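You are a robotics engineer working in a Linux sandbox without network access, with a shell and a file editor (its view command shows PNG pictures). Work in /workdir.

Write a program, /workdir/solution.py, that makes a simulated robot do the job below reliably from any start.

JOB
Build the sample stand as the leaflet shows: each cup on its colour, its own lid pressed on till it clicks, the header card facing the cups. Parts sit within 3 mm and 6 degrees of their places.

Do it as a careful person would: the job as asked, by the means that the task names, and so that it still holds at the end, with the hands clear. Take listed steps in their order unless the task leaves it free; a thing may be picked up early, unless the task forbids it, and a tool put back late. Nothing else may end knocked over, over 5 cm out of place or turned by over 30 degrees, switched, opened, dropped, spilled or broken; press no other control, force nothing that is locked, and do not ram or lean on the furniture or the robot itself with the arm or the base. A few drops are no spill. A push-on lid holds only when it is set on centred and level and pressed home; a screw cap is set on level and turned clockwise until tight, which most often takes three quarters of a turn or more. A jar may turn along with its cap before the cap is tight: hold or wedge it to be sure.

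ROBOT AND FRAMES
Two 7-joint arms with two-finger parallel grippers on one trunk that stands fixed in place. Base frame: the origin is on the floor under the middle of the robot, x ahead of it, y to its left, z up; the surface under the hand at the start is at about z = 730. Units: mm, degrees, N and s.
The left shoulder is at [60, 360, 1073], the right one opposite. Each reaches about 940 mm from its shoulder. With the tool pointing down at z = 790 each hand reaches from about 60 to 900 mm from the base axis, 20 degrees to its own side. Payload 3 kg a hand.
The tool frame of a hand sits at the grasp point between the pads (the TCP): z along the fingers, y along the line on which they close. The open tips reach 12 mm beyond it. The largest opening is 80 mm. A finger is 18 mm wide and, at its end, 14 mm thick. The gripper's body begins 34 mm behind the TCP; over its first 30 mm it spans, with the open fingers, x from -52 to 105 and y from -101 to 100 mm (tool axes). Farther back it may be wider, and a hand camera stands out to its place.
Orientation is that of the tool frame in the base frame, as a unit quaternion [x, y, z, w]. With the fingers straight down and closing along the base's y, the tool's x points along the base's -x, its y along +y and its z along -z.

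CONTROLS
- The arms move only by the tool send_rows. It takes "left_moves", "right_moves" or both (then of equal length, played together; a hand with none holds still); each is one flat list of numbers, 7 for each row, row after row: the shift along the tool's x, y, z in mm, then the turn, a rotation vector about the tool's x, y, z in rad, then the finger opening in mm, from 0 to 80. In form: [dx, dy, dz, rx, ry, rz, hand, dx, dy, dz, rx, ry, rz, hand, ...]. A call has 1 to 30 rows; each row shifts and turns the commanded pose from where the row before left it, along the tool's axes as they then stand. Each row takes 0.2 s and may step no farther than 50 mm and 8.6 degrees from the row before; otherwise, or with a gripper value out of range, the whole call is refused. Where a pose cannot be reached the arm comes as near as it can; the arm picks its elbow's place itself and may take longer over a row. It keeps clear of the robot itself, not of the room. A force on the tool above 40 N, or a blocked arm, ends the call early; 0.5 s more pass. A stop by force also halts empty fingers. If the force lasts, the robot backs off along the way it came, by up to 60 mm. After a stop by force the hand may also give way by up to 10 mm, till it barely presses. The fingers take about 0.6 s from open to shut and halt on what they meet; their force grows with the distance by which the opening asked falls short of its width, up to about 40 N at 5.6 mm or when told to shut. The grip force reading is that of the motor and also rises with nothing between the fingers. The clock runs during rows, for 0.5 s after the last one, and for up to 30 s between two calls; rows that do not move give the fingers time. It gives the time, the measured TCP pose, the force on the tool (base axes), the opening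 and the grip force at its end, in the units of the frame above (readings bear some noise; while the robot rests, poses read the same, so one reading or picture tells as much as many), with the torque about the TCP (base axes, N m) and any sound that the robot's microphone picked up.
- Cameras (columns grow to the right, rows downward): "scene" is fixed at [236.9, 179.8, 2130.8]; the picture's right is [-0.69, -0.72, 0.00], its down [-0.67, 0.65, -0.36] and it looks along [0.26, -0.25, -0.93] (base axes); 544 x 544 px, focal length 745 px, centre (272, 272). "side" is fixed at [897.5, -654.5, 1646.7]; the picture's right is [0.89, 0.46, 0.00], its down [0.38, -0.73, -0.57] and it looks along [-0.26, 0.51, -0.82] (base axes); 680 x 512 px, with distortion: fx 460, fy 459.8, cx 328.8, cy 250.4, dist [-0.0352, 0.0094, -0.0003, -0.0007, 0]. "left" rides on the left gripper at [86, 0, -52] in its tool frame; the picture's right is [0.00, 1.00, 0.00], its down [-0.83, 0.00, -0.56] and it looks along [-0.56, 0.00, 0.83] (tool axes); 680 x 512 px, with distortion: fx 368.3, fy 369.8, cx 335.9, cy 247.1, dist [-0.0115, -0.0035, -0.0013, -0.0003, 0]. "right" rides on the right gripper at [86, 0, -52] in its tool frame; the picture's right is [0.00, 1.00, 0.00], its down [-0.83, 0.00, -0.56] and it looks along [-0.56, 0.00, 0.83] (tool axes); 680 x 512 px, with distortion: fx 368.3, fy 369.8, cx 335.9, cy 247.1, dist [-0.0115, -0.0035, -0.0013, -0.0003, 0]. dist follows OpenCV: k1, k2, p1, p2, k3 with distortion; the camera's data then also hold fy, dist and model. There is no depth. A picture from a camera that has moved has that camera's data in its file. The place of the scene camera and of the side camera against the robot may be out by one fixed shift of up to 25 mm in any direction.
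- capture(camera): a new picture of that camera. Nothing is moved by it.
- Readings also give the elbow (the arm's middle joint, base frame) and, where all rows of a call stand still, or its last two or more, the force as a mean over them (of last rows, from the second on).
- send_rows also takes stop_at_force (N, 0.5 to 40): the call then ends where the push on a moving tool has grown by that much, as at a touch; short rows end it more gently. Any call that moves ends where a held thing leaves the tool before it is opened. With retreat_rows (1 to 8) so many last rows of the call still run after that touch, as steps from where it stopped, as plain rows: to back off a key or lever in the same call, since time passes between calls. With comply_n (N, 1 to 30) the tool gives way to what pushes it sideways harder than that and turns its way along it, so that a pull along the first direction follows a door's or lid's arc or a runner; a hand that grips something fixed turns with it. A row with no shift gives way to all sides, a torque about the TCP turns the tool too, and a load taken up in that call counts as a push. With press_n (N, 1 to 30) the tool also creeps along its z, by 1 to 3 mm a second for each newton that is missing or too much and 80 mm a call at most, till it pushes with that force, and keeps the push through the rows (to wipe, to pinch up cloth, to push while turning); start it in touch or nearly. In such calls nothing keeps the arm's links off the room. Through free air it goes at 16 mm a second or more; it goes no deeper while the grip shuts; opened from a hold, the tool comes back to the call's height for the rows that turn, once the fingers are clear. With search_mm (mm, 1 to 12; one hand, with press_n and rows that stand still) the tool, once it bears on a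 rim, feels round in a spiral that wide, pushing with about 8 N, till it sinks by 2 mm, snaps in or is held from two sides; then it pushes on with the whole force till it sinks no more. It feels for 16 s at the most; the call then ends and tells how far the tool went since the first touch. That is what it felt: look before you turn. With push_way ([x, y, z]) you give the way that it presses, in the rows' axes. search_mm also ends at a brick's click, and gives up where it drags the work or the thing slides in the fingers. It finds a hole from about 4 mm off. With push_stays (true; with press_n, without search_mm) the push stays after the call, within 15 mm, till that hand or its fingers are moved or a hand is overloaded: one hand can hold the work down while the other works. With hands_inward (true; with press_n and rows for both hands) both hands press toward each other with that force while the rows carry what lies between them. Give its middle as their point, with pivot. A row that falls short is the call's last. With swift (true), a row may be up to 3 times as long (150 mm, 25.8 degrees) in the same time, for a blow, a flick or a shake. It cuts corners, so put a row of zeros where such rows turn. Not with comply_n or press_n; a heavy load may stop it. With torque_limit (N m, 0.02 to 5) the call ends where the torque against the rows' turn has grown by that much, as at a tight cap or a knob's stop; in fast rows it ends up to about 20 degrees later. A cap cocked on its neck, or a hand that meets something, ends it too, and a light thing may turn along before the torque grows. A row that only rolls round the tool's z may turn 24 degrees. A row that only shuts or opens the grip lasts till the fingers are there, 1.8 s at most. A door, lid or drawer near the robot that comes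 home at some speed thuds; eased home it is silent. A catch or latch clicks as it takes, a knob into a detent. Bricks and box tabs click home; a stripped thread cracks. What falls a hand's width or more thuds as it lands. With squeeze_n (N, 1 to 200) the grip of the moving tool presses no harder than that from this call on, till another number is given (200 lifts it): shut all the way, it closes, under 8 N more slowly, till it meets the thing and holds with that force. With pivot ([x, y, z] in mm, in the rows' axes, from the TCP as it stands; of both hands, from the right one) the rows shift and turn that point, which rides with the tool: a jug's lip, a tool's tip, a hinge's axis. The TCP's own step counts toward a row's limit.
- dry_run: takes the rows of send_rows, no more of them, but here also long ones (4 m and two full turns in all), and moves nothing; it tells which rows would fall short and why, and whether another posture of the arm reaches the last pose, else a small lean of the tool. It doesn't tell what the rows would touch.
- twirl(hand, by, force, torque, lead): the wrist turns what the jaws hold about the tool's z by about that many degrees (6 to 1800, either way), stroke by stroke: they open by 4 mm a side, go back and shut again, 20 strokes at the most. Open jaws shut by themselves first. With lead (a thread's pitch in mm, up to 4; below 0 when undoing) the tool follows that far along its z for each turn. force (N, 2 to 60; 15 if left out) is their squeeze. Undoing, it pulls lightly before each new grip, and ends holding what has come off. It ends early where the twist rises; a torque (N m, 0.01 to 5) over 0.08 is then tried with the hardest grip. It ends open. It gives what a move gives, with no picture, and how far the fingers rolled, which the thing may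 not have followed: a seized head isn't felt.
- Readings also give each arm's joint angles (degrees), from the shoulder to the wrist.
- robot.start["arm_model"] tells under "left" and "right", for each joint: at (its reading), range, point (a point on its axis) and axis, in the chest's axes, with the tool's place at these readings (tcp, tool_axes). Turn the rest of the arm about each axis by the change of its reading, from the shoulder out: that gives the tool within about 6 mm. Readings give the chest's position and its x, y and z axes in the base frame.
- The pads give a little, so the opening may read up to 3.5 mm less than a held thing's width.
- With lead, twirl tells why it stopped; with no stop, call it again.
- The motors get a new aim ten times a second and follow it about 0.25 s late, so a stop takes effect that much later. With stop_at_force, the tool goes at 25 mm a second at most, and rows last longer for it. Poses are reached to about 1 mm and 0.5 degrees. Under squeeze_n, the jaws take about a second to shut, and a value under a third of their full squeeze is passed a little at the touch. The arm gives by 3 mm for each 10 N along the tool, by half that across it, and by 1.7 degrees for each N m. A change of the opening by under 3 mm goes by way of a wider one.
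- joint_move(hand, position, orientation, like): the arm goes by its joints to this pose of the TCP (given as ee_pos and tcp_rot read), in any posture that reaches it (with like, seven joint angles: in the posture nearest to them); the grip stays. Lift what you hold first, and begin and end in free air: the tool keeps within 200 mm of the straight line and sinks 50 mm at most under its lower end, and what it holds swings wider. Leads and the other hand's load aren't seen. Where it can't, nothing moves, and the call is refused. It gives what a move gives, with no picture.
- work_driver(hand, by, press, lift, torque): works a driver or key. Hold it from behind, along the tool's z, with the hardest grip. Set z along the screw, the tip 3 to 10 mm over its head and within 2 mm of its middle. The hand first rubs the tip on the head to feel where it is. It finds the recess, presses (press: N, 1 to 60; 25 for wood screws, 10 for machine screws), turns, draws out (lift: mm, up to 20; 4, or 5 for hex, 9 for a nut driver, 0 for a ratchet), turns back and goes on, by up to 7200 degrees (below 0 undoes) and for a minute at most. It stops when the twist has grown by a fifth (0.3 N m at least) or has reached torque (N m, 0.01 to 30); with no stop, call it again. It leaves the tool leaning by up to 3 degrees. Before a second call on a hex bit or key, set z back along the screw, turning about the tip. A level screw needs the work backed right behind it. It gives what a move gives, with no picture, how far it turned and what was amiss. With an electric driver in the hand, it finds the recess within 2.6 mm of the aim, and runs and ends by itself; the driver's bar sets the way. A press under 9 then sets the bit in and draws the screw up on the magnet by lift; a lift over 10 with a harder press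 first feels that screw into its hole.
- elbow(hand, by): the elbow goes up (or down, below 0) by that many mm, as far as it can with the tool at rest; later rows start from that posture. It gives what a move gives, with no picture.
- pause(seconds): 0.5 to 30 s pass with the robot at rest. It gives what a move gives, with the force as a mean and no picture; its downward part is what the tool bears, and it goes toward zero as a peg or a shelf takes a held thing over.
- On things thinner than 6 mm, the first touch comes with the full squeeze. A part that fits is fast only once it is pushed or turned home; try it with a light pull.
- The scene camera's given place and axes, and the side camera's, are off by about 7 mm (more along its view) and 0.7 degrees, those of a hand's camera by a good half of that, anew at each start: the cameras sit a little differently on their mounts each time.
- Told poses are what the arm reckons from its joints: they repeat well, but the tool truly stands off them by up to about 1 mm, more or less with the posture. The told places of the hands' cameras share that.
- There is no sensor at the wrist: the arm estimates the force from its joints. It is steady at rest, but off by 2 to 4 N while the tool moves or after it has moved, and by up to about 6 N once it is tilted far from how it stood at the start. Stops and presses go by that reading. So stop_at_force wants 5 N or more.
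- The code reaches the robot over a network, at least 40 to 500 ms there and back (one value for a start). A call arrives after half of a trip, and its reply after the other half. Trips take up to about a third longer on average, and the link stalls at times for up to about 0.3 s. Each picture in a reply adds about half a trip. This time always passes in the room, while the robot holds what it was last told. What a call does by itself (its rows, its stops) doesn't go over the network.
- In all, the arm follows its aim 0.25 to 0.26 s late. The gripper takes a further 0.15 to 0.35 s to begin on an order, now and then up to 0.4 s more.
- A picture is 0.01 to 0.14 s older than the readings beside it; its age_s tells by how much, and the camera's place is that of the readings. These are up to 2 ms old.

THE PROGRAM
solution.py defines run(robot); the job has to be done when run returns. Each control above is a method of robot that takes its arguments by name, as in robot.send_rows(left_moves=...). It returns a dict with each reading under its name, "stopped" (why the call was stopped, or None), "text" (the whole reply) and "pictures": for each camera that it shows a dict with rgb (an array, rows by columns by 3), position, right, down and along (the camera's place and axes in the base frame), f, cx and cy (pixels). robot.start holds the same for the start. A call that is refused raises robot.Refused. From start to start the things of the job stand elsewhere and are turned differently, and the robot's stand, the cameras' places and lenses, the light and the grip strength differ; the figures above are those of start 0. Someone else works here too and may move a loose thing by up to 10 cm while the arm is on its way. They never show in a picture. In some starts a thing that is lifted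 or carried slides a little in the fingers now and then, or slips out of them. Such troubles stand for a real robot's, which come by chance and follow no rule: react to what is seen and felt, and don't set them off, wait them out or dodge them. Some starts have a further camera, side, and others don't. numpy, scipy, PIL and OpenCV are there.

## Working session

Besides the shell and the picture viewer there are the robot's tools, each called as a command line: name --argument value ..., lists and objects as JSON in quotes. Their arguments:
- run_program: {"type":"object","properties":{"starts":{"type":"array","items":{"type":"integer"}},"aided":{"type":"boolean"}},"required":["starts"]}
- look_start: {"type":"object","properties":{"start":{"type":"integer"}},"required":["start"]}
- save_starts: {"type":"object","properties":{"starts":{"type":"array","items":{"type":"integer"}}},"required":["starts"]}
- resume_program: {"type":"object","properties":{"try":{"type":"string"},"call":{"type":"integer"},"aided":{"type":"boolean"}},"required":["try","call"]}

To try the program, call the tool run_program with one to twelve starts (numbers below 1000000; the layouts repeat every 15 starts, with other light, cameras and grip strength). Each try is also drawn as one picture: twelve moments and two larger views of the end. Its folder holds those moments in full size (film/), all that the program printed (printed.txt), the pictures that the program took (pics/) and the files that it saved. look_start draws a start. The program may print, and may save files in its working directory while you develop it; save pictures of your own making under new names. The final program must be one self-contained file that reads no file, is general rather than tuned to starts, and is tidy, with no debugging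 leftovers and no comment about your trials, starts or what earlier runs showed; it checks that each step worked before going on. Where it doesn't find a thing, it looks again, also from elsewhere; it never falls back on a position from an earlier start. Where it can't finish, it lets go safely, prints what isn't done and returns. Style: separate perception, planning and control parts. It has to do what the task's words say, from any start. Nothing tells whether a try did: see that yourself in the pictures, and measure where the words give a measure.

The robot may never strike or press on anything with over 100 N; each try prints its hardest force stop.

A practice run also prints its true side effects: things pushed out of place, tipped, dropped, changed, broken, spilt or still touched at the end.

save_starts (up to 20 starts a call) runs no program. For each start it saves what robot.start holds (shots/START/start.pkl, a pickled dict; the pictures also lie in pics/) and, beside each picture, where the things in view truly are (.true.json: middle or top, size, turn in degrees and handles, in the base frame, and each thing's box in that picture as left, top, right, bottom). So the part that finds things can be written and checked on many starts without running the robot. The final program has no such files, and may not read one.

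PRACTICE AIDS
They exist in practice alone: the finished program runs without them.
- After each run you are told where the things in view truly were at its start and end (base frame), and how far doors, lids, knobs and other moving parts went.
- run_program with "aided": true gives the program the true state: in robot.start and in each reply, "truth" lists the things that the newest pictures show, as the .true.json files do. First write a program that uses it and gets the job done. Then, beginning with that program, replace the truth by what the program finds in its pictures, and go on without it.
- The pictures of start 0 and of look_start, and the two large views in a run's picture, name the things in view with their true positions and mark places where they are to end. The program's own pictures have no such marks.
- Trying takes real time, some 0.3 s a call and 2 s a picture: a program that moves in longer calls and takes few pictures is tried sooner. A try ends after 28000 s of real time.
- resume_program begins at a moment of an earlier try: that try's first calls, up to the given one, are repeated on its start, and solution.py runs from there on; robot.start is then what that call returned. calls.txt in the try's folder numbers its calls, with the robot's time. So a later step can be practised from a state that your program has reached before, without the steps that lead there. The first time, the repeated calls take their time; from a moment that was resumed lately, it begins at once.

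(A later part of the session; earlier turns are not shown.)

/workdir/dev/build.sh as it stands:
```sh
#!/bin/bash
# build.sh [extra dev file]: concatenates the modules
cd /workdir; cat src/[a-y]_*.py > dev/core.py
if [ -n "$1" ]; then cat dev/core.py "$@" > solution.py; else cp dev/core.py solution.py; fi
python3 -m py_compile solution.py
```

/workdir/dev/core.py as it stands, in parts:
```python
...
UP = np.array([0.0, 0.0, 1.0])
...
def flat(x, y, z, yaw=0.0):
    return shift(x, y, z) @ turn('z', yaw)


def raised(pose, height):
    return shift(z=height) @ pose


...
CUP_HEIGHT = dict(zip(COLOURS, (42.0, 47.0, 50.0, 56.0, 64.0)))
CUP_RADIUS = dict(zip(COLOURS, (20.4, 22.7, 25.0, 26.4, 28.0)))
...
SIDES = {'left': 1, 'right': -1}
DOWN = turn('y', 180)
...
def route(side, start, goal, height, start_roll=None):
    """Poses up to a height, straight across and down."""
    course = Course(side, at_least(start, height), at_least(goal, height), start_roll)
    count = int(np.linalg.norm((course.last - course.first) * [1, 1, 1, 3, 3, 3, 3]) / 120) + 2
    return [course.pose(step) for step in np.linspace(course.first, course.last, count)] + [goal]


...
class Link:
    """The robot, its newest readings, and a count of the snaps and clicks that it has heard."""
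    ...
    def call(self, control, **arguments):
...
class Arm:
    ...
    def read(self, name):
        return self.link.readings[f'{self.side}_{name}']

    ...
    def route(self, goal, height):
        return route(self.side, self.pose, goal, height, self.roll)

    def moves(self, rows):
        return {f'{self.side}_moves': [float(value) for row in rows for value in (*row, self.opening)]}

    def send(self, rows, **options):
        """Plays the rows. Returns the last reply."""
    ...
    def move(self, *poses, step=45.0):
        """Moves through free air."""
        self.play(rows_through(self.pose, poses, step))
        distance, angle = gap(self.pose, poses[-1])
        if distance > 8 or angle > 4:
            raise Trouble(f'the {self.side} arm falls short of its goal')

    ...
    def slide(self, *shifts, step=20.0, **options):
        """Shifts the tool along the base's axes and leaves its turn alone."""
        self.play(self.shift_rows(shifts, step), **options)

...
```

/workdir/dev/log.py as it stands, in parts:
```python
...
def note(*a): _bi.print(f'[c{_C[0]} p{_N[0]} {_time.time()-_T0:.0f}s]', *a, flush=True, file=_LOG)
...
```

```bash
cd /workdir; cat src/c_vision.py; cat dev/log.py dev/skip.py dev/ctx.sh
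```

```text
# ======================================================================================
# Perception: pictures, and fitting shapes to their edges
# ======================================================================================

FIXED = 1e-3

# Ranges of log(red / green), log(blue / green) and log(brightness), each less that of the table's mat.
TINTS = {
    'mat': ((-0.06, 0.055), (-0.07, 0.055), (-1.3, 0.5)),
    'shaded mat': ((-0.08, 0.10), (-0.09, 0.08), (-1.3, 0.5)),
    'side table': ((0.19, 0.27), (-0.085, -0.01), (-0.5, 0.7)),
    'wood': ((0.29, 0.70), (-0.50, -0.13), (-1.7, 1.0)),
    'shelf': ((0.16, 0.36), (-0.26, -0.03), (0.1, 1.3)),
    'peg': ((0.20, 0.64), (-0.14, 0.12), (-1.7, 0.1)),
    'paper': ((0.09, 0.27), (-0.03, 0.14), (-1.0, 1.3)),
    'pale': ((0.09, 0.27), (-0.10, 0.06), (-0.5, 1.3)),
    'teal': ((-0.40, -0.06), (0.03, 0.30), (-2.0, -0.3)),
    'yellow': ((0.15, 0.60), (-2.00, -0.48), (-1.7, 1.3)),
    'green': ((-1.00, -0.16), (-0.80, -0.11), (-2.0, 0.8)),
    'red': ((0.70, 2.00), (-0.35, 0.25), (-2.0, 0.8)),
    'blue': ((-1.00, -0.08), (0.33, 1.20), (-2.0, 0.8)),
    'black': ((0.02, 0.27), (0.03, 0.26), (-3.0, -0.2)),
    'ink': ((-0.15, 0.27), (-0.15, 0.30), (-3.5, -1.05)),
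}
BIT = {tint: 1 << index for index, tint in enumerate(TINTS)}
BIT['table'] = BIT['shaded mat'] | BIT['side table']


class Camera:
    """What is known of one hand's camera."""

    def __init__(self):
        self.mounts = []
        self.correction = np.eye(4)
        self.table_tint = None

    @property
    def told_mount(self):
        return twist(np.median(self.mounts, axis=0))


class Picture:
    """One picture of a hand camera."""

    def __init__(self, data, camera, tool, opening):
        self.camera, self.opening = camera, opening
        self.told = shift(*data['position'])
        self.told[:3, :3] = Rotation.from_matrix(np.array([data['right'], data['down'], data['along']]).T).as_matrix()
        camera.mounts.append(untwist(inverse(tool) @ self.told))
        self.tool = self.told @ inverse(camera.told_mount)
        self.nudge = np.eye(4)
        self.focal = np.array([data['f'], data.get('fy', data['f'])])
        self.centre = np.array([data['cx'], data['cy']]) - 0.4
        self.distortion = np.array(data.get('dist', np.zeros(5)), float)
        self.rgb = np.asarray(data['rgb'])
        self.smooth = cv2.GaussianBlur(self.rgb.astype(np.float32), (0, 0), 0.8)
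        self.size = np.array(self.rgb.shape[1::-1])
        self.grain = np.median(np.linalg.norm(self.smooth[::4, 1:] - self.smooth[::4, :-1], axis=2))
        self.fingers = finger_shape(opening)

    @property
    def pose(self):
        return self.told @ self.nudge @ self.camera.correction

    @property
    def eye(self):
        return self.pose[:3, 3]

    @property
    def hand(self):
        """The pose of the tool that carries the camera."""
        return self.told @ self.nudge @ inverse(self.told) @ self.tool

    def project(self, points):
        """Pixels of points in the base frame, and whether they lie in the picture."""
        local = apply(inverse(self.pose), points)
        depth = np.maximum(local[..., 2], 1.0)
        x, y = (np.clip(local[..., i] / depth, -1.5, 1.5) for i in (0, 1))
        k1, k2, p1, p2, k3 = self.distortion
        r2 = x * x + y * y
        radial = 1 + r2 * (k1 + r2 * (k2 + r2 * k3))
        bent = np.stack([x * radial + 2 * p1 * x * y + p2 * (r2 + 2 * x * x),
                         y * radial + p1 * (r2 + 2 * y * y) + 2 * p2 * x * y], -1)
        pixels = bent * self.focal + self.centre
        return pixels, (local[..., 2] > 20) & np.all((pixels > 4) & (pixels < self.size - 5), axis=-1)

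    def on_level(self, pixels, z):
        """Where the rays through these pixels meet a level plane."""
        matrix = np.array([[self.focal[0], 0, self.centre[0]], [0, self.focal[1], self.centre[1]], [0, 0, 1]])
        plain = cv2.undistortPoints(np.array(pixels, float).reshape(-1, 1, 2), matrix, self.distortion)[:, 0]
        rays = np.c_[plain, np.ones(len(plain))] @ self.pose[:3, :3].T
        return self.eye + rays * (z - self.eye[2]) / np.minimum(rays[:, 2:], -1e-3)

    @cached_property
    def hues(self):
        red, green, blue = cv2.split(cv2.GaussianBlur(self.smooth, (0, 0), 1.0) + 4)
        return np.log(np.dstack([red / green, blue / green, (red + green + blue) / 3]))

    @cached_property
    def tints(self):
        """For each pixel, one bit for each tint that it may be."""
        hues = self.hues - self.camera.table_tint.astype(np.float32)
        bits = np.zeros(self.rgb.shape[:2], np.uint16)
        for tint, ranges in TINTS.items():
            bits[cv2.inRange(hues, *np.array(ranges).T) > 0] |= BIT[tint]
        return bits

    def silhouette(self, pairs):
        """The pixels that these (shape, pose) pairs take up."""
        mask = np.zeros(self.rgb.shape[:2], np.uint8)
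        for shape, pose in pairs:
            for body, _ in shape.solids:
                corners = apply(pose, body.corners)
                if apply(inverse(self.pose), corners)[:, 2].max() > 20:
                    cv2.fillConvexPoly(mask, cv2.convexHull(self.project(corners)[0].round().astype(np.int32)), 1)
        return cv2.dilate(mask, np.ones((5, 5), np.uint8)) > 0

    def covered(self, points, others, grow=0.6):
        """Which points lie behind the fingers or behind other (shape, pose) pairs."""
        hidden = np.zeros(len(points), bool)
        for shape, pose in [(self.fingers, self.hand), *others]:
            into = inverse(pose)
            free = np.flatnonzero(~hidden)
            hidden[free] = shape.hides(apply(into, points[free]), apply(into, self.eye), grow)
        return hidden


def lookup(image, pixels):
    columns, rows = (np.clip(pixels[..., i].round().astype(int), 0, image.shape[1 - i] - 1) for i in (0, 1))
    return image[rows, columns]


def sample(image, pixels):
    pixels = np.asarray(pixels, np.float32)
    flat_pixels = pixels.reshape(-1, 2)
    padded = np.resize(flat_pixels, (-(-len(flat_pixels) // 1024), 1024, 2))
    values = cv2.remap(image, padded, None, cv2.INTER_LINEAR, borderMode=cv2.BORDER_REPLICATE)
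    return values.reshape(-1, *image.shape[2:])[:len(flat_pixels)].reshape(pixels.shape[:-1] + image.shape[2:])


class Outline:
    """The edge points of a shape that a picture should show."""

    def __init__(self, picture, shape, pose, others=(), own_fingers=False):
        self.picture = picture
        eye = apply(inverse(pose), picture.eye)
        points, tangents, rims = shape.edges(eye)
        keep = np.flatnonzero(picture.project(apply(pose, points))[1])
        if not own_fingers:
            keep = keep[~shape.hides(points[keep], eye)]
            keep = keep[~picture.covered(apply(pose, points[keep]), others)]
        self.points, self.tangents, self.rims = points[keep], tangents[keep], rims[keep]

    def __len__(self):
        return len(self.points)

    def place(self, pose):
        """The points in the base frame, their pixels, and the edges' normals in the picture."""
        points = apply(pose, self.points)
        pixels = self.picture.project(points)[0]
        along = self.picture.project(points + 0.2 * self.tangents @ pose[:3, :3].T)[0] - pixels
        along /= np.linalg.norm(along, axis=1, keepdims=True) + 1e-9
        return points, pixels, np.c_[-along[:, 1], along[:, 0]]

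    def match(self, pose, reach):
        """Looks across each edge, so many pixels to either side, for the edge in the picture."""
        picture = self.picture
        points, pixels, normals = self.place(pose)
        steps = np.arange(-reach - 1, reach + 1.01, 0.5)
        across = pixels[:, None] + steps[:, None] * normals[:, None]
        along = np.c_[normals[:, 1], -normals[:, 0]][:, None]
        profile = np.mean([sample(picture.smooth, across + k * along) for k in (-1.6, 0, 1.6)], axis=0)
        change = profile[:, 2:] - profile[:, :-2]
        slope = np.linalg.norm(change, axis=2) * ~(self.rims[:, None] & (change.sum(2) > 0))
        steps = steps[1:-1]
        peaks = np.zeros_like(slope)
        peaks[:, 1:-1] = slope[:, 1:-1] * ((slope[:, 1:-1] >= slope[:, 2:]) & (slope[:, 1:-1] > slope[:, :-2]))
        floor = 1.3 * picture.grain + 0.012 * profile.mean((1, 2))
        contrast = np.maximum(peaks / floor[:, None] - 1, 0)
        best = np.argmax(np.sqrt(np.minimum(contrast, 8)) * np.exp(-(steps / reach) ** 2), axis=1)
        rows, best = np.arange(len(best)), best.clip(1, len(steps) - 2)
        before, peak, after = (slope[rows, best + k] for k in (-1, 0, 1))
        error = steps[best] + np.clip(0.25 * (before - after) / np.minimum(before - 2 * peak + after, -1e-6), -0.3, 0.3)
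        certainty = np.clip(contrast[rows, best] / 2, 0, 1)

        local = apply(inverse(picture.pose), points)
        scaled = normals * picture.focal / local[:, 2:]
        pull = np.c_[scaled, -(scaled * local[:, :2]).sum(1) / local[:, 2]] @ picture.pose[:3, :3].T
        weight = certainty / (1 + (error / (0.25 * reach)) ** 2) ** 2
        return Matches(points, pull, error, weight, (certainty > 0.15) & (np.abs(error) < 1.0))


@dataclass
class Matches:
    """Edge points with their offsets in pixels, and the pixels per mm by which a shift moves them."""
    points: np.ndarray
    pull: np.ndarray
    error: np.ndarray
    weight: np.ndarray
    hit: np.ndarray

    def jacobian(self, frame):
        """How the offsets answer to a small twist of the points in this frame."""
        pull = self.pull @ frame[:3, :3]
        return np.c_[pull, np.radians(np.cross(apply(inverse(frame), self.points), pull))]


@dataclass
class Fit:
    pose: np.ndarray
    agreement: float
    points: int

    def good(self, agreement=0.55, points=25):
        return self.agreement >= agreement and self.points >= points


def edge_score(outline, pose, moves):
    """How well the outline lies on the picture's edges after each of these shifts."""
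    picture = outline.picture
    points, pixels, normals = outline.place(pose)
    pick = slice(None, None, max(1, len(points) // 160))
    points, pixels, normals, rims = points[pick], pixels[pick], normals[pick], outline.rims[pick]
    rates = np.stack([picture.project(points + axis)[0] - pixels for axis in np.eye(3)])
    moved = pixels + np.tensordot(moves, rates, 1)
    ahead, behind = sample(picture.smooth, moved + 1.2 * normals), sample(picture.smooth, moved - 1.2 * normals)
    floor = 4 * picture.grain + 0.06 * (ahead + behind).mean(-1)
    step = np.linalg.norm(ahead - behind, axis=-1) / floor * ~(rims & ((ahead - behind).sum(-1) > 0))
    return (step ** 2 / (1 + step ** 2)).mean(1) * len(outline)


def grid(reach, step, axes=np.eye(3)[:2]):
    ticks = np.arange(-reach, reach + step / 2, step)
    return np.array(list(itertools.product(ticks, repeat=len(axes)))) @ axes


def snap(shape, poses, pictures, moves, others=()):
    """Of these poses, each with each of the shifts, the one that fits the pictures best."""
    best, best_score = poses[0], -1.0
    for pose in poses:
        outlines = [o for o in (Outline(p, shape, pose, others) for p in pictures) if len(o) > 8]
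        if outlines:
            scores = sum(edge_score(o, pose, moves) for o in outlines) / (sum(map(len, outlines)) + 10)
            if scores.max() > best_score:
                best, best_score = shift(*moves[scores.argmax()]) @ pose, scores.max()
    return best


def refine(shape, pose, pictures, spread, others=(), reaches=(5, 3.5, 2.5, 2, 2), frame=None):
    """Fits a pose to the pictures' edges. The spread (mm and degrees, in the frame, by default the
    shape's own) is how far each of its six freedoms is expected to be off."""
    frame = pose if frame is None else frame
    stiffness, change = 1 / np.square(np.hypot(spread, [0, 0, 0, shape.slack, 0, 0])), np.zeros(6)
    fitted, matches = pose, []
    for index, reach in enumerate(reaches):
        if index in (0, 2):
            outlines = [o for o in (Outline(p, shape, fitted, others) for p in pictures) if len(o) > 8]
        if not outlines:
            return Fit(pose, 0.0, 0)
        normal, drive = np.diag(stiffness), -stiffness * change
        matches = [outline.match(fitted, reach) for outline in outlines]
        for match in matches:
            jacobian = match.jacobian(frame @ twist(change))
            normal = normal + jacobian.T @ (jacobian * match.weight[:, None])
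            drive = drive + jacobian.T @ (match.weight * match.error)
        change = change + np.linalg.solve(normal, drive)
        fitted = frame @ twist(change) @ inverse(frame) @ pose
    hits = np.concatenate([match.hit for match in matches])
    return Fit(fitted, hits.mean(), len(hits))


def calibrate_on_fingers(camera, pictures):
    """Finds the camera's shift on its mount from where its pictures show the fingers."""
    def best_near(place, moves):
        camera.correction = shift(*place)
        scores = sum(edge_score(Outline(p, p.fingers, p.hand, own_fingers=True), p.hand, -moves @ p.pose[:3, :3].T)
                     for p in pictures)
        return scores.max(), place + moves[scores.argmax()]

    rough = [best_near(np.array([0, 0, depth]), grid(17, 0.6)) for depth in np.arange(-26.0, 26.1)]
    place = max(rough, key=lambda entry: entry[0])[1]
    camera.correction = shift(*best_near(place, grid(1.0, 0.2, np.eye(3)))[1])


def adjust(pictures, things, reaches=(6, 4, 3, 2, 2)):
    """Fits the cameras' mounts, the things on the table and the table's height to all pictures at once.
    Returns the change of that height."""
    cameras = list({id(p.camera): p.camera for p in pictures}.values())
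    spreads = ([[5, 5, 5, 0.6, 0.6, 0.6]] * len(cameras) + [[0.35, 0.35, 0.35, 0.04, 0.04, 0.04]] * len(pictures)
               + [[5, 5, FIXED, FIXED, FIXED, 5]] * len(things) + [[FIXED, FIXED, 5, FIXED, FIXED, FIXED]])
    stiffness = 1 / np.square(np.ravel(spreads))
    slot = {id(item): 6 * i + np.arange(6) for i, item in enumerate([*cameras, *pictures, *things, None])}
    change = np.zeros(len(stiffness))
    for item in cameras:
        change[slot[id(item)]] = untwist(item.correction)
    for item in pictures:
        change[slot[id(item)]] = untwist(item.nudge)
    for index, reach in enumerate(reaches):
        if index in (0, 2):
            outlines = [(None, Outline(p, p.fingers, p.hand, own_fingers=True)) for p in pictures]
            outlines += [(t, Outline(p, t.shape, t.pose, blockers(p, t.shape, t.pose, things, t)))
                         for p in pictures for t in things if p.project(t.pose[:3, 3])[1] or t.radius > 100]
        normal, drive = np.diag(stiffness), -stiffness * change
        for thing, outline in outlines:
            picture = outline.picture
            if len(outline) < 12:
                continue
            match = outline.match(picture.hand if thing is None else thing.pose, reach)
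            blocks = [(picture.camera, -match.jacobian(picture.pose))]
            if thing is not None:
                blocks += [(picture, -match.jacobian(picture.told)), (thing, match.jacobian(thing.pose)),
                           (None, match.jacobian(np.eye(4)))]
            columns = np.concatenate([slot[id(item)] for item, _ in blocks])
            jacobian = np.hstack([block for _, block in blocks])
            weight = match.weight * min(1.0, 150 / len(outline)) * (0.3 if thing is None else 1.0)
            normal[np.ix_(columns, columns)] += jacobian.T @ (jacobian * weight[:, None])
            drive[columns] += jacobian.T @ (weight * match.error)
        step = np.linalg.solve(normal, drive)
        change += step
        for item in cameras:
            item.correction = item.correction @ twist(step[slot[id(item)]])
        for item in pictures:
            item.nudge = item.nudge @ twist(step[slot[id(item)]])
        for item in things:
            item.pose = shift(z=step[-4]) @ item.pose @ twist(step[slot[id(item)]])
    return change[-4]


def blockers(picture, shape, pose, things, itself=None):
    """The (shape, pose) pairs of those things that may stand between the camera and a shape."""
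    corners = shape.corners()
    middle = apply(pose, corners.mean(0)) - picture.eye
    distance = np.linalg.norm(middle)
    spread = np.arctan2(np.linalg.norm(corners - corners.mean(0), axis=1).max(), distance)
    found = []
    for thing in things:
        if thing is not itself and thing.pose is not None:
            other = thing.middle - picture.eye
            angle = np.arccos(np.clip(other @ middle / np.linalg.norm(other) / distance, -1, 1))
            if angle < spread + np.arcsin(min(1.0, thing.radius / np.linalg.norm(other))):
                found.append((thing.shape, thing.pose))
    return found



# ---- development only ----
import pickle as _pk, time as _time
np.set_printoptions(precision=2, suppress=True, linewidth=200)
_T0 = _time.time(); _N = [0]; _C = [0]
import builtins as _bi
_LOG = open('log.txt', 'w')
def note(*a): _bi.print(f'[c{_C[0]} p{_N[0]} {_time.time()-_T0:.0f}s]', *a, flush=True, file=_LOG)
def print(*a): note(*a); _bi.print(f'[c{_C[0]}]', str(a[0])[:90])
def _wrap(cls, name, after):
    old = getattr(cls, name) if isinstance(cls, type) else cls[name]
    def new(*a, **k):
        r = old(*a, **k); after(r, *a, **k); return r
    setattr(cls, name, new) if isinstance(cls, type) else cls.__setitem__(name, new)
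def _call(r, self, control, **k):
    _C[0] += 1
    extra = [l for l in r['text'].split('\n') if l and not l.startswith(('left_', 'right_', 'time_s', 'chest')) and 'joints allow' not in l and not l.startswith(('stops so far', 'hardest press'))]
    extra = [l.replace("the force on the tool changed by as much as was asked; the commanded pose now lies on the row's line, as far along as the tool got", 'touch') for l in extra]
    if control != 'capture' and extra and extra != ['every row is in reach']: note(' ', control, {a: b for a, b in k.items() if 'moves' not in a and a != 'push_way'}, ' | '.join(extra)[:260])
_wrap(Link, 'call', _call)
def _look(p, self):
    _N[0] += 1
    _pk.dump(dict(rgb=cv2.imencode('.png', p.rgb)[1], told=p.told, tool=p.tool, opening=p.opening, side=self.side, corr=self.camera.correction, tint=self.camera.table_tint, focal=p.focal, centre=p.centre, dist=p.distortion), open(f'p{_N[0]}.pkl', 'wb'))
_wrap(Arm, 'look', _look)
_B = []
_wrap(Workbench, '__init__', lambda r, self, *a: _B.append(self))
def _dump(tag, thing, start, fit):
    _pk.dump(dict(kind=thing.kind, colour=thing.colour, start=start, pose=fit.pose, members=[(k, c, t.seat) for t in _B[0].things if t.seat is not None for k, c in [(t.kind, t.colour)]] if thing.kind == 'stand' else None), open(f'f{_N[0]}_{tag}_{thing.kind}.pkl', 'wb'))
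    note(' ', tag, thing, f'agree {fit.agreement:.2f}/{fit.points}', 'moved', untwist(inverse(start) @ fit.pose) if tag != 'hand' else untwist(fit.pose @ inverse(start)))
_wrap(globals(), 'confirm', lambda r, thing, pose, *a, **k: thing.kind == 'stand' or _dump('see', thing, pose, r))
_F = []
_wrap(globals(), 'fit_in_hand', lambda r, shape, held, *a, **k: _F.append((held, r)))
_oldsee = Workbench.see_hold
def _see(self, *a, **k):
    hold = self.hold
    try: return _oldsee(self, *a, **k)
    finally:
        if _F: _dump('hand', hold.thing, *_F.pop()); note('    width', hold.arm.width)
Workbench.see_hold = _see
_wrap(globals(), 'misfit', lambda r, thing, pose, goal: note('  misfit', thing, round(r, 2), untwist(inverse(goal) @ pose)))
_wrap(globals(), 'find', lambda r, thing, *a: note('  find', thing, round(r[0], 2), None if r[1] is None else (r[1][:3, 3].round(1), round(yaw_of(r[1]), 1))))
_wrap(Arm, 'press', lambda r, self, way, force, *a, **k: note('  press', force, r, self.pose[:3, 3], 'F', self.force, 'w', self.width))
_wrap(Arm, 'settle', lambda r, self, goal, *a, **k: note('  settle', untwist(inverse(goal) @ self.pose)))
_wrap(Arm, 'feel', lambda r, self, goal, *a, **k: note('  feel short', round(r, 2), 'F', self.force))
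_wrap(Arm, 'reaches', lambda r, self, *a: r or note('  NOT REACHED', self.side, self.read('joint angles')))
_wrap(Arm, 'swing', lambda r, self, *a: note('  SWING', r, self.side, self.read('joint angles')))
_wrap(globals(), 'follow', lambda r, thing, *a: _dump('follow', thing, thing.pose, r))
_wrap(Workbench, 'back_out', lambda r, self: note('  BACK OUT', self.hold.thing))
_wrap(Assembly, 'press_home', lambda r, self, lid, arm: note('  PRESSED HOME', lid))
_wrap(Arm, 'shut', lambda r, self, *f: note('  shut', self.width, self.read('finger_force')))
_oldtake = Workbench.take
def _take(self, thing, pick):
    note('TAKE', thing, pick.side, 'cost', round(pick.cost, 1), 'at', pick.tool[:3, 3].round(), 'lean', round(180 - tilt_of(pick.tool)), 'roll', round(roll(pick.side, pick.tool)), 'w', pick.grip.width, round(pick.opening), 'rough' if pick.grip.rough else '', 'TIP' if pick.second is not None else '', self.arms[pick.side].read('joint angles'))
    return _oldtake(self, thing, pick)
Workbench.take = _take
_wrap(Assembly, 'check_seated', lambda r, self, *a: save_state(self, str(_C[0])))
_wrap(Workbench, 'lift', lambda r, self: note('  lifted', self.hold.thing, self.hold.arm.width, self.hold.arm.read('finger_force')))
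_wrap(Workbench, 'survey', lambda r, self: save_state(self, str(_C[0])))
def save_state(b, name):
    _pk.dump(dict(level=b.level, home=b.card_home, dragged=b.dragged, poses=[(t.pose, t.seat) for t in b.things], tried=[(t.tried_seat, t.way_out) for t in b.things], heights=b.planner.surroundings.heights, cams={s: (a.camera.correction, a.camera.table_tint, a.camera.told_mount, a.opening) for s, a in b.arms.items()}), open(f'state_{name}.pkl', 'wb'))
    note('STATE', name)
def load_state(b, blob):
    S = _pk.loads(blob); b.level = S['level']; b.card_home = S['home']; b.dragged = S.get('dragged', False)
    for t, (p, s) in zip(b.things, S['poses']): t.pose, t.seat = p, s
    for s, a in b.arms.items():
        a.camera.correction, a.camera.table_tint, m, a.opening = S['cams'][s]; a.camera.mounts = [untwist(m)] * 7
    U = Surroundings.__new__(Surroundings); U.origin = np.array([200.0, -760.0, b.level]); U.heights = S['heights']
    U.room = 8 * (ndimage.distance_transform_edt(~(8 * np.arange(42) < U.heights[..., None])) - 0.5)
    b.planner = Planner(b.things, U, b.level, b.failed_picks)
_oldplay = Arm.play
def _play(self, rows, **k):
    try: return _oldplay(self, rows, **k)
    except Slip:
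        h = _B[0].hold
        note('SLIP', h and h.thing, 'at', h and h.pose[:3, 3].round(), 'base frame', h and (inverse(_B[0].base.pose) @ h.pose)[:3, 3].round(), 'w', self.width); raise
Arm.play = _play
_wrap(Workbench, 'still_held', lambda r, self: note('  still held', r))
_SKIP = []
_oldsteps = Assembly.steps
Assembly.steps = lambda self: [(s, t) for s, t in _oldsteps(self) if t not in _SKIP]
_oldloose = Workbench.loose
Workbench.loose = lambda self: [t for t in _oldloose(self) if t not in _SKIP]
_oldsurvey = Workbench.survey
def _survey(self):
    _oldsurvey(self)
    for t in self.loose():
        if t.pose is None:
            print(f'LOST {t} (pictures up to {_N[0]})')
            if t.kind in ('upright', 'shelf'): raise SystemExit
            _SKIP.append(t)
            if t.kind == 'cup': _SKIP.append(self.lids[COLOURS.index(t.colour)])
Workbench.survey = _survey
_oldrun = run
def run(robot):
    try: _oldrun(robot)
    except SystemExit: pass
import traceback as _tb
_oldbuild = Assembly.build
def _build(self):
    try: _oldbuild(self)
    except Exception: note(_tb.format_exc()); raise
Assembly.build = _build
#!/bin/bash
# ctx.sh RUN CALL_FROM CALL_TO : log lines in a range of calls
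awk -v a=$2 -v b=$3 '{c=substr($1,3)+0} c>=a && c<=b' /workdir/runs/$1/log.txt | grep -v "  find \|STATE\|    width" | sed -e 's/ [0-9]*s\] */] /' -e 's/send_rows //' -e 's/; the commanded pose is now the measured one//' -e 's/  */ /g' | cut -c1-${4:-150}
```

```bash
cd /workdir; ls runs | tail -15; dev/ctx.sh 032_start25 585 720 | head -150
```

```text
030_start5
031_start17
031_start24
032_start12
032_start13
032_start17
032_start18
032_start19
032_start21
032_start22
032_start24
032_start25
032_start26
032_start29
032_start38
[c586 p138] settle [ 0.69 0.13 0.73 0.09 -0.16 -0.46]
[c587 p138] feel short 0.9 F [-0.7 -0.4 -1.1]
[c589 p138] shut 4.5 25.2
[c591 p139] hand card agree 0.92/137 moved [-0.28 -0.32 2.17 -0.12 0.11 -0.09]
[c591 p139] lifted card 4.5 25.8
[c595 p140] hand card agree 0.94/137 moved [ 0.01 -0.07 0.48 0.05 -0.03 0.08]
[c598 p141] hand card agree 0.84/137 moved [ 0.06 0.04 -0.22 -0.05 -0. -0.05]
[c598 p141] follow stand agree 0.65/540 moved [-0.11 -0.35 -0.33 -0. 0. 0.19]
[c598 p141] see base agree 0.00/0 moved [-0. -0. 0. 0. 0. 0.]
[c598 p141] Trouble: the base is not where it was.
[c599 p141] still held True
[c599 p141] BACK OUT card
[c603 p142] hand card agree 0.93/137 moved [-0.04 0.05 -0.14 -0. 0.04 -0.04]
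[c604 p142] dry_run {} right hand would fall short: row 9, 10 (row 9: the arm is stretched; short by 14.0 mm and 0.0 degrees; no clear posture reaches
[c604 p142] NOT REACHED right [-14.7, 45.5, 29.3, 93.1, -28.1, 48.8, 84.7]
[c605 p142] SWING False right [-18.4, 34.0, 35.2, 90.6, -21.3, 62.3, 80.9]
[c606 p142] {} right hand out of reach, approached as far as the arm can: row 14 (row 14: the arm is stretched; short by 15.0 mm and 0.0 degrees)
[c607 p142] still held True
[c607 p142] BACK OUT card
[c608 p142] dry_run {} right hand would fall short: row 1 (row 1: the arm is stretched; short by 14.0 mm and 0.0 degrees; no clear posture reaches the
[c608 p142] NOT REACHED right [2.8, 75.0, 20.3, 30.3, -20.4, 76.8, 100.6]
[c609 p142] {} right hand out of reach, approached as far as the arm can: row 4 (row 4: the arm is stretched; short by 25.0 mm and 0.0 degrees)
[c609 p142] SWING False right [4.3, 72.0, 19.2, 24.6, -18.6, 84.9, 99.5]
[c610 p142] {} right hand out of reach, approached as far as the arm can: row 1 (row 1: the arm is stretched; short by 12.0 mm and 0.0 degrees)
[c611 p142] still held True
[c612 p142] {'stop_at_force': 6.0} stopped in row 28 (right hand): touch
[c612 p142] feel short 117.94 F [-0.8 -1.9 -1.8]
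[c642 p148] SWING True left [-21.7, -27.0, -3.6, 154.0, -1.7, 52.6, -24.0]
[c697 p164] SWING True right [-7.9, -27.6, -17.2, 153.3, -9.9, 53.3, -17.7]
[c712 p168] SWING True right [-6.8, -27.9, -18.5, 153.6, -10.3, 53.6, -17.2]
[c715 p169] see shelf agree 0.90/4001 moved [ 0.17 -0.6 -0.04 -0.07 -0.02 0.26]
[c715 p169] see yellow cup agree 0.61/154 moved [ 0.28 0.14 0.08 -0.07 0.04 0. ]
[c715 p169] see green cup agree 0.88/188 moved [0.14 0.08 0.54 0.03 0.04 0. ]
[c715 p169] see red cup agree 0.85/193 moved [-0.68 0.83 0.46 -0.01 0.16 0. ]
[c715 p169] see blue cup agree 0.77/211 moved [-0.12 -0.05 0.74 0. 0.26 0.01]
[c715 p169] see black cup agree 0.82/458 moved [-0.22 0.73 0.87 -0.22 -0.3 0.06]
[c715 p169] see upright agree 0.83/844 moved [-0.49 0.06 -0.28 -0.27 0.37 -0.37]
[c715 p169] see upright agree 0.80/738 moved [ 0.02 -0.35 -0.21 0.18 0.05 0.11]
[c715 p169] see yellow lid agree 0.94/1365 moved [ 0.42 -0.64 -0.44 -0.26 -0.09 0.06]
[c715 p169] see green lid agree 0.87/1253 moved [ 1.02 -0.28 -0.41 -0.37 -0.18 0.02]
[c715 p169] see red lid agree 0.86/1221 moved [-0.19 -0.45 -0.36 -0.33 0.26 0.02]
[c715 p169] see blue lid agree 0.88/1143 moved [-0.16 -0.04 -0.52 -0.13 0.25 0.01]
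[c715 p169] see black lid agree 0.81/1517 moved [-0.16 -0.37 -0.64 0.13 0.17 0.14]
[c715 p169] see peg agree 0.84/808 moved [ 0.09 -1.11 -0.81 -0.46 0.33 0.55]
[c715 p169] see peg agree 0.91/992 moved [ 0.26 -2.14 -0.71 -0.03 0.15 0.2 ]
[c715 p169] LOST card (pictures up to 169)
[c715 p169] still held False
[c715 p169] still held False
[c715 p169] still held False
[c719 p169] The stand is built.
```

```bash
cd /workdir; ls dev; ls runs; grep -il "cup" dev/*.py | head -30; grep -il "crack" runs/*/printed.txt runs/*/log.txt 2>/dev/null
```

```text
S0.pkl
S1.pkl
S10.pkl
S11.pkl
S14.pkl
S2.pkl
S3.pkl
S4.pkl
S6.pkl
S7.pkl
U11.pkl
U4.pkl
U6.pkl
U7.pkl
X8.pkl
a.png
b.png
b.py
blob.py
build.sh
c.png
colstat.py
core.py
crops.py
ctx.sh
d.png
data.py
dimfit.py
dims.py
e1.py
e2.py
ed.py
ik.py
lib0.py
log.py
m0.png
m1.png
mos.py
o1.txt
o2.txt
ov
rect.py
skip.py
st.py
t1.py
t10.py
t11.py
t12.py
t13.py
t14.py
t15.py
t16.py
t17.py
t2.py
t20.py
t21.py
t22.py
t23.py
t24.py
t25.py
t26.py
t27.py
t28.py
t29.py
t3.py
t30.py
t4.py
t5.py
t6.py
t6s.py
t7.py
t8.py
t9.py
tr.py
view.py
x1.py
x2.py
x2b.py
x3.py
x4.py
x5.py
002_start8
003_start8
004_start8
005_start8
006_start0
006_start1
006_start10
006_start11
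006_start14
006_start2
006_start3
006_start4
006_start6
006_start7
007_start3
007_start6
007_start8
008_start8
009_start8
010_start8
011_start8
012_start8
013_start8
014_start8
015_start8
016_start8
017_start8
018_start8
019_start8
020_start8
021_start8
022_start7
023_start4
023_start5
023_start7
023_start9
024_start5
024_start9
025_start1
025_start20
025_start27
025_start3
025_start5
025_start8
026_start4
027_start12
027_start13
027_start19
027_start22
028_start19
029_start19
030_start12
030_start13
030_start15
030_start16
030_start17
030_start18
030_start19
030_start21
030_start22
030_start24
030_start25
030_start5
031_start17
031_start24
032_start12
032_start13
032_start17
032_start18
032_start19
032_start21
032_start22
032_start24
032_start25
032_start26
032_start29
032_start38
dev/b.py
dev/colstat.py
dev/core.py
dev/data.py
dev/dimfit.py
dev/dims.py
dev/e1.py
dev/skip.py
dev/t20.py
dev/t28.py
dev/t29.py
dev/t30.py
dev/t6.py
dev/t6s.py
dev/t8.py
dev/x4.py
runs/016_start8/printed.txt
runs/017_start8/printed.txt
runs/023_start5/printed.txt
runs/024_start5/printed.txt
runs/031_start24/log.txt
runs/032_start26/log.txt
```

```bash
cd /workdir; grep -n -B8 -A8 -i "crack" runs/032_start26/log.txt | cut -c1-220; cat shots/13/pics/000_scene.true.json | head -c 1800
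```

```text
273-[c426 p101 1010s]   misfit yellow cup 1.47 [-0.18 -0.12  1.14 -0.11 -0.59 -0.17]
274-[c426 p101 1010s]   see yellow cup agree 0.84/140 moved [ 0.32  0.07  0.    0.   -0.   -0.  ]
275-[c426 p101 1010s] STATE 426
276-[c427 p101 1014s] TAKE green cup left cost 0.0 at [403. 308. 773.] lean 0 roll -22 w 45.4 59   [60.9, 15.9, -9.0, 135.2, 5.2, 29.1, -99.1]
277-[c430 p102 1020s]   see green cup agree 0.86/196 moved [ 0.48 -0.23  0.16  0.    0.    0.  ]
278-[c433 p102 1022s]   settle [-0.25  0.55 -0.   -0.23 -0.11 -0.04]
279-[c434 p102 1024s]   feel short 0.0 F [0.2 0.6 1.8]
280-[c435 p102 1028s]   send_rows {'squeeze_n': 1} stopped in row 1 (left hand): the held thing left the tool; the commanded pose is now the measured one
281:[c437 p102 1031s]   pause {'seconds': 1.0} heard: crack
282-[c438 p102 1033s]   shut 41.0 1.1
283-[c440 p103 1037s]   hand green cup agree 0.75/187 moved [-0.    0.12  0.02  0.02 -0.05  0.  ]
284-[c440 p103 1037s]     width 41.0
285-[c440 p103 1037s]   lifted green cup 41.0 1.2
286-[c443 p104 1047s]   hand green cup agree 0.81/187 moved [-0.01 -0.03  0.05 -0.06  0.29 -0.  ]
287-[c443 p104 1047s]     width 41.0
288-[c446 p105 1053s]   hand green cup agree 0.78/187 moved [-0.    0.01 -0.   -0.04  0.17  0.  ]
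289-[c446 p105 1053s]     width 41.0
{"time_s": 0.0, "things": [{"name": "sample stand base", "centre": [598.0, -102.0, 741.0], "size": [396.0, 94.0, 22.0], "yaw": -85.0, "tilt": 0, "foot_top_z": [730.0, 752.0], "box": [263, 197, 407, 310]}, {"name": "holed shelf", "centre": [712.0, -85.0, 734.0], "size": [390.0, 58.0, 9.0], "yaw": -90.0, "tilt": 0, "foot_top_z": [730.0, 739.0], "box": [186, 170, 370, 253]}, {"name": "wooden upright", "centre": [633.0, 283.0, 758.0], "size": [18.0, 48.0, 55.0], "yaw": -149.0, "tilt": 0, "foot_top_z": [730.0, 785.0], "box": [110, 306, 135, 333]}, {"name": "dark cross peg", "centre": [752.0, -319.0, 734.0], "size": [9.0, 56.0, 9.0], "yaw": -46.0, "tilt": 0, "foot_top_z": [730.0, 739.0], "box": [360, 153, 386, 166]}, {"name": "wooden upright", "centre": [799.0, -39.0, 758.0], "size": [18.0, 48.0, 55.0], "yaw": -47.0, "tilt": 0, "foot_top_z": [730.0, 785.0], "box": [230, 173, 255, 197]}, {"name": "dark cross peg", "centre": [789.0, -254.0, 734.0], "size": [9.0, 56.0, 9.0], "yaw": 127.0, "tilt": 0, "foot_top_z": [730.0, 739.0], "box": [326, 148, 350, 164]}, {"name": "header card", "centre": [877.0, -358.0, 793.0], "size": [160.0, 5.0, 115.0], "yaw": -87.0, "tilt": 0, "foot_top_z": [736.0, 851.0], "box": [332, 57, 409, 119]}, {"name": "yellow sample cup", "centre": [561.0, 238.0, 751.0], "size": [41.0, 41.0, 42.0], "yaw": -127.0, "tilt": 0, "foot_top_z": [730.0, 772.0], "box": [144, 332, 165, 354]}, {"name": "green sample cup", "centre": [451.0, -64.0, 753.0], "size": [46.0, 46.0, 47.0], "yaw": 86.0, "tilt": 0, "foot_top_z": [730.0, 777.0], "box": [321, 322, 336, 342]}, {"name": "red sample cup", "centre": [719.0, 290.0, 755.0], "size": [50.0, 50.0, 50.0], "yaw": -108.0, "tilt": 0, "foot_top_z": [730.0, 780.0], "box": [87, 265, 117, 293]}, {"name":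 "blue sample cup", "centre": [
```

```bash
cd /workdir; cat dev/x4.py | head -80; cat runs/016_start8/printed.txt | cut -c1-200 | tail -50; cat runs/017_start8/printed.txt | cut -c1-200 | tail -50
```

```text
def run(robot):
    b = Assembly(robot); load_state(b, BLOB)
    arm = b.arms['left']
    for cup, first in zip(b.cups, (1, 2, 3, 5, 1)):
        plan = b.planner.plans(cup, [(cup.pose @ s, 0) for s in symmetries(cup)], sides=['left'])[0]
        arm.opening = plan.opening
        b.travel(arm, raised(plan.pick, 40)); arm.move(plan.pick, step=8)
        line = []
        for force in [f for f in (1, 2, 3, 4, 5, 6, 8, 10, 12, 14, 17, 20, 25) if f >= first]:
            arm.opening = 0; t = arm.still(2, squeeze_n=force)['text']; w = arm.width
            t += arm.still(12)['text']; line.append(f"{force}:{w}>{arm.width}({arm.read('finger_force')})")
            if force in (first, 4) and cup is b.cups[0]: arm.look()
            if 'crack' in t: break
        note(cup, *line)
        arm.open(plan.opening); arm.slide(60 * UP)
[c4 p0 15s] yellow cup 200 40 40.5 40.5 1.2
[c6 p1 20s]   send_rows {'squeeze_n': 200} stopped in row 2 (left hand): the held thing left the tool; the commanded pose is now the measured one
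[c7 p1 25s] yellow cup 200 37 35.4 37.2 3.4
[c9 p2 28s]   send_rows {'squeeze_n': 200} heard: crack | stopped in row 4 (left hand): the held thing left the tool; the commanded pose is now the measured one
[c10 p2 32s] yellow cup 200 34 27.7 34.3 1.0
[c12 p3 35s]   send_rows {'squeeze_n': 200} stopped in row 3 (left hand): the held thing left the tool; the commanded pose is now the measured one
[c13 p3 39s] yellow cup 200 31 31.3 30.9 0.6
[c16 p4 44s] yellow cup 200 50 50.0 50.0 0.0
[c19 p5 55s] yellow cup 2 0 26.9 27.7 3.5
[c22 p6 63s] yellow cup 6 0 27.7 27.7 4.1
[c25 p7 72s] yellow cup 10 0 26.2 25.2 9.2
[c28 p8 79s] yellow cup 200 50 50.2 50.2 0.0
[c34 p9 96s] black cup 200 54 54.2 54.2 0.2
[c36 p10 100s]   send_rows {'squeeze_n': 200} stopped in row 3 (left hand): the held thing left the tool; the commanded pose is now the measured one
[c37 p10 103s] black cup 200 51 50.8 51.2 0.9
[c39 p11 106s]   send_rows {'squeeze_n': 200} heard: crack | stopped in row 3 (left hand): the held thing left the tool; the commanded pose is now the measured one
[c40 p11 110s] black cup 200 48 47.8 48.5 1.8
[c42 p12 113s]   send_rows {'squeeze_n': 200} stopped in row 3 (left hand): the held thing left the tool; the commanded pose is now the measured one
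[c43 p12 117s] black cup 200 45 43.5 45.6 2.4
[c46 p13 122s] black cup 200 66 65.5 65.5 0.1
[c49 p14 131s] black cup 4 0 44.4 44.0 2.6
[c52 p15 140s] black cup 10 0 41.3 37.7 8.1
[c55 p16 150s] black cup 16 0 32.6 24.0 14.5
[c58 p17 156s] black cup 200 66 66.1 66.1 0.1
[c3 p0 12s]   send_rows {'squeeze_n': 1} stopped in row 2 (left hand): the held thing left the tool; the commanded pose is now the measured one
[c18 p2 55s]   send_rows {} heard: crack
[c18 p2 55s] yellow cup 1:38.6>35.9(2.6) 2:35.9>35.9(2.7) 3:35.9>35.9(2.6) 4:35.9>35.9(2.5) 5:34.2>34.2(4.0) 6:34.2>34.2(4.2) 8:33.0>30.9(5.7)
[c36 p2 106s]   send_rows {} heard: crack
[c36 p2 106s] green cup 2:38.9>39.8(3.1) 3:39.8>39.8(2.9) 4:39.8>39.8(2.6) 5:38.9>38.9(3.0) 6:38.2>38.2(3.5) 8:36.7>36.2(5.8) 10:35.2>32.1(7.5)
[c52 p2 152s]   send_rows {} heard: crack
[c52 p2 152s] red cup 3:42.5>42.3(3.8) 4:42.3>42.3(3.8) 5:42.3>42.3(4.1) 6:42.3>42.3(3.5) 8:41.1>41.1(5.0) 10:39.3>36.4(7.7)
[c64 p2 190s]   send_rows {} heard: crack
[c64 p2 190s] blue cup 5:45.2>44.2(3.3) 6:43.5>43.5(3.5) 8:41.5>40.5(6.0) 10:38.9>36.7(7.2)
[c82 p2 243s]   send_rows {} heard: crack
[c82 p2 243s] black cup 1:53.0>53.0(1.1) 2:51.9>51.9(1.1) 3:51.9>51.9(1.0) 4:51.0>49.1(1.9) 5:47.9>46.9(3.4) 6:46.2>45.7(4.1) 8:44.5>41.5(5.7)
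```

```bash
cd /workdir; head -30 runs/032_start13/calls.txt | cut -c1-200; sed -n '432,442p' runs/032_start26/calls.txt | cut -c1-220
```

```text
1 1.0 s send_rows
2 1.1 s dry_run
3 4.5 s send_rows
4 5.5 s send_rows
5 5.6 s dry_run
6 7.8 s send_rows
7 7.9 s dry_run
8 9.7 s send_rows
9 9.8 s capture
10 10.0 s dry_run
11 12.9 s send_rows
12 13.0 s capture
13 13.2 s dry_run
14 15.4 s send_rows
15 15.5 s capture
16 15.7 s dry_run
17 18.4 s send_rows
18 18.5 s capture
19 18.7 s dry_run
20 22.1 s send_rows
21 22.2 s capture
22 22.4 s dry_run
23 25.2 s send_rows
24 25.3 s capture
25 25.5 s dry_run
26 28.9 s send_rows
27 29.0 s capture
28 37.6 s dry_run
29 43.4 s send_rows
30 43.5 s dry_run
432 661.0 s send_rows
433 662.0 s send_rows
434 664.2 s send_rows
435 667.3 s send_rows
436 668.9 s pause
437 670.5 s pause
438 672.0 s pause
439 673.0 s send_rows
440 673.1 s capture
441 673.6 s dry_run
442 677.8 s send_rows
```

```bash
cd /workdir; cat > dev/x6.py <<'EOF'
def run(robot):
    link = Link(robot); arms = {s: Arm(link, s) for s in SIDES}
    truth = {t['name']: t for t in robot.start['truth']}
    r = robot.dry_run(left_moves=[0, 0, 0, 0, 0, 0, 80.0]); note(list(r), r['text'])
    def trial(arm, colour, squeeze, dent, fine):
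        D = 2 * CUP_RADIUS[colour]
        arm.opening = max(0.0, D - dent)
        t0 = link.readings['time_s']
        rep = link.call('send_rows', **arm.moves([[0, 0, 0.05, 0, 0, 0]]), squeeze_n=squeeze)
        line = [f"{rep['time_s'] - t0:.1f}:{D - arm.width:.1f}({arm.read('finger_force')})" + ('S' if rep['stopped'] else '')]
        for i in range(fine):
            rep = link.call('capture', camera=arm.side)
            line.append(f"{rep['time_s'] - t0:.1f}:{D - arm.width:.1f}({arm.read('finger_force')})" + ('CRACK' if 'crack' in rep['text'] else ''))
        for i in range(6):
            rep = link.call('pause', seconds=0.5)
            line.append(f"{rep['time_s'] - t0:.1f}:{D - arm.width:.1f}({arm.read('finger_force')})" + ('CRACK' if 'crack' in rep['text'] else ''))
        note(colour, 'sq', squeeze, 'dent', dent, '|', *line)
        arm.opening = D + 14; arm.send([[0, 0, -0.05, 0, 0, 0]] * 5)
    for colour, side in (('yellow', 'left'), ('red', 'left')):
        arm = arms[side]; x, y, _ = truth[f'{colour} sample cup']['centre']
        tool = flat(x, y, 730 + max(39.2, CUP_HEIGHT[colour] - 4)) @ DOWN
        arm.opening = 2 * CUP_RADIUS[colour] + 14
        arm.move(*arm.route(raised(tool, 40), 950)); arm.move(tool, step=8)
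        for squeeze, dent in ((1, 5), (1, 5), (1, 3), (1, 99), (200, 3)):
            trial(arm, colour, squeeze, dent, 26)
        arm.slide(80 * UP)
EOF
dev/build.sh dev/log.py dev/x6.py
```

```text
(no output)
```

run_program --starts '[13]' --aided true

```text
start 13: the program crashed; ended at 7 s after 5 calls; force stops 0; side effects: ss cup yellow is still touched; picture: runs/033_start13/film.png
truly, at the start (base frame, mm): sample stand base middle [598.0, -102.0, 741.0], turned -85.0 degrees; holed shelf middle [712.0, -85.0, 734.0], turned -90.0 degrees; wooden upright middle [633.0, 283.0, 758.0], turned -149.0 degrees; dark cross peg middle [752.0, -319.0, 734.0], turned -46.0 degrees; wooden upright middle [799.0, -39.0, 758.0], turned -47.0 degrees; dark cross peg middle [789.0, -254.0, 734.0], turned 127.0 degrees; header card middle [877.0, -358.0, 793.0], turned -87.0 degrees; yellow sample cup middle [561.0, 238.0, 751.0], turned -127.0 degrees; green sample cup middle [451.0, -64.0, 753.0], turned 86.0 degrees; red sample cup middle [719.0, 290.0, 755.0], turned -108.0 degrees; blue sample cup middle [437.0, 162.0, 758.0], turned 128.0 degrees; black sample cup middle [695.0, 180.0, 762.0], turned 161.0 degrees; yellow cup lid middle [368.0, -167.0, 737.0], turned 56.0 degrees; green cup lid middle [739.0, -402.0, 737.0], turned 13.0 degrees; red cup lid middle [646.0, -390.0, 737.0], turned 62.0 degrees; blue cup lid middle [399.0, -288.0, 737.0], turned 150.0 degrees
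truly, at the end (base frame, mm): sample stand base middle [598.0, -102.0, 741.0], turned -85.0 degrees; holed shelf middle [712.0, -85.0, 734.0], turned -90.0 degrees; wooden upright middle [633.0, 283.0, 758.0], turned -149.0 degrees; dark cross peg middle [752.0, -319.0, 734.0], turned -46.0 degrees; wooden upright middle [799.0, -39.0, 758.0], turned -47.0 degrees; dark cross peg middle [789.0, -254.0, 734.0], turned 127.0 degrees; header card middle [877.0, -358.0, 793.0], turned -87.0 degrees; yellow sample cup middle [561.0, 238.0, 751.0], turned -127.0 degrees; green sample cup middle [451.0, -64.0, 753.0], turned 86.0 degrees; red sample cup middle [719.0, 290.0, 755.0], turned -108.0 degrees; blue sample cup middle [437.0, 162.0, 758.0], turned 128.0 degrees; black sample cup middle [695.0, 180.0, 762.0], turned 161.0 degrees; yellow cup lid middle [368.0, -167.0, 737.0], turned 56.0 degrees; green cup lid middle [739.0, -402.0, 737.0], turned 13.0 degrees; red cup lid middle [646.0, -390.0, 737.0], turned 62.0 degrees; blue cup lid middle [399.0, -288.0, 737.0], turned 150.0 degrees
Traceback (most recent call last):
  File "solution.py", line 2466, in run
    trial(arm, colour, squeeze, dent, 26)
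    ~~~~~^^^^^^^^^^^^^^^^^^^^^^^^^^^^^^^^
  File "solution.py", line 2454, in trial
    line.append(f"{rep['time_s'] - t0:.1f}:{D - arm.width:.1f}({arm.read('finger_force')})" + ('CRACK' if 'crack' in rep['text'] else ''))
                   ~~~^^^^^^^^^^
KeyError: 'time_s'
```

```bash
cd /workdir; cat runs/033_start13/log.txt | cut -c1-400; cat runs/033_start13/calls.txt
```

```text
[c0 p0 0s] ['stopped', 'text', 'every row is in reach', 'truth', 'pictures'] every row is in reach
1 0.1 s dry_run
2 3.3 s send_rows
3 4.9 s send_rows
4 7.1 s send_rows
5 7.2 s capture
```

```bash
cd /workdir; cat > dev/x6.py <<'EOF'
def run(robot):
    link = Link(robot); arms = {s: Arm(link, s) for s in SIDES}
    truth = {t['name']: t for t in robot.start['truth']}
    count = itertools.count()
    def trial(arm, colour, squeeze, dent, fine):
        D = 2 * CUP_RADIUS[colour]
        arm.opening = max(0.0, D - dent)
        t0 = link.readings['time_s']
        rep = link.call('send_rows', **arm.moves([[0, 0, 0.05, 0, 0, 0]]), squeeze_n=squeeze)
        line = [f"{rep['time_s'] - t0:.1f}:{D - arm.width:.1f}({arm.read('finger_force')})" + ('S' if rep['stopped'] else '')]
        shots = []
        for i in range(fine):
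            rep = link.call('capture', camera=arm.side)
            shots.append(np.asarray(rep['pictures'][arm.side]['rgb']))
            if 'crack' in rep['text']: line.append('CRACK')
        np.save(f'k{next(count)}.npy', np.array(shots))
        for i in range(6):
            rep = link.call('pause', seconds=0.5)
            line.append(f"{rep['time_s'] - t0:.1f}:{D - arm.width:.1f}({arm.read('finger_force')})" + ('CRACK' if 'crack' in rep['text'] else ''))
        note(colour, 'sq', squeeze, 'dent', dent, '|', *line)
        arm.opening = D + 14; arm.send([[0, 0, -0.01, 0, 0, 0]] * 5)
    for colour, side in (('yellow', 'left'), ('red', 'left')):
        arm = arms[side]; x, y, _ = truth[f'{colour} sample cup']['centre']
        tool = flat(x, y, 730 + max(39.2, CUP_HEIGHT[colour] - 4)) @ DOWN
        arm.opening = 2 * CUP_RADIUS[colour] + 14
        arm.move(*arm.route(raised(tool, 40), 950)); arm.move(tool, step=8)
        for squeeze, dent in ((1, 5), (1, 3), (1, 99), (200, 3)):
            trial(arm, colour, squeeze, dent, 30)
        arm.slide(80 * UP)
EOF
dev/build.sh dev/log.py dev/x6.py
```

```text
(no output)
```

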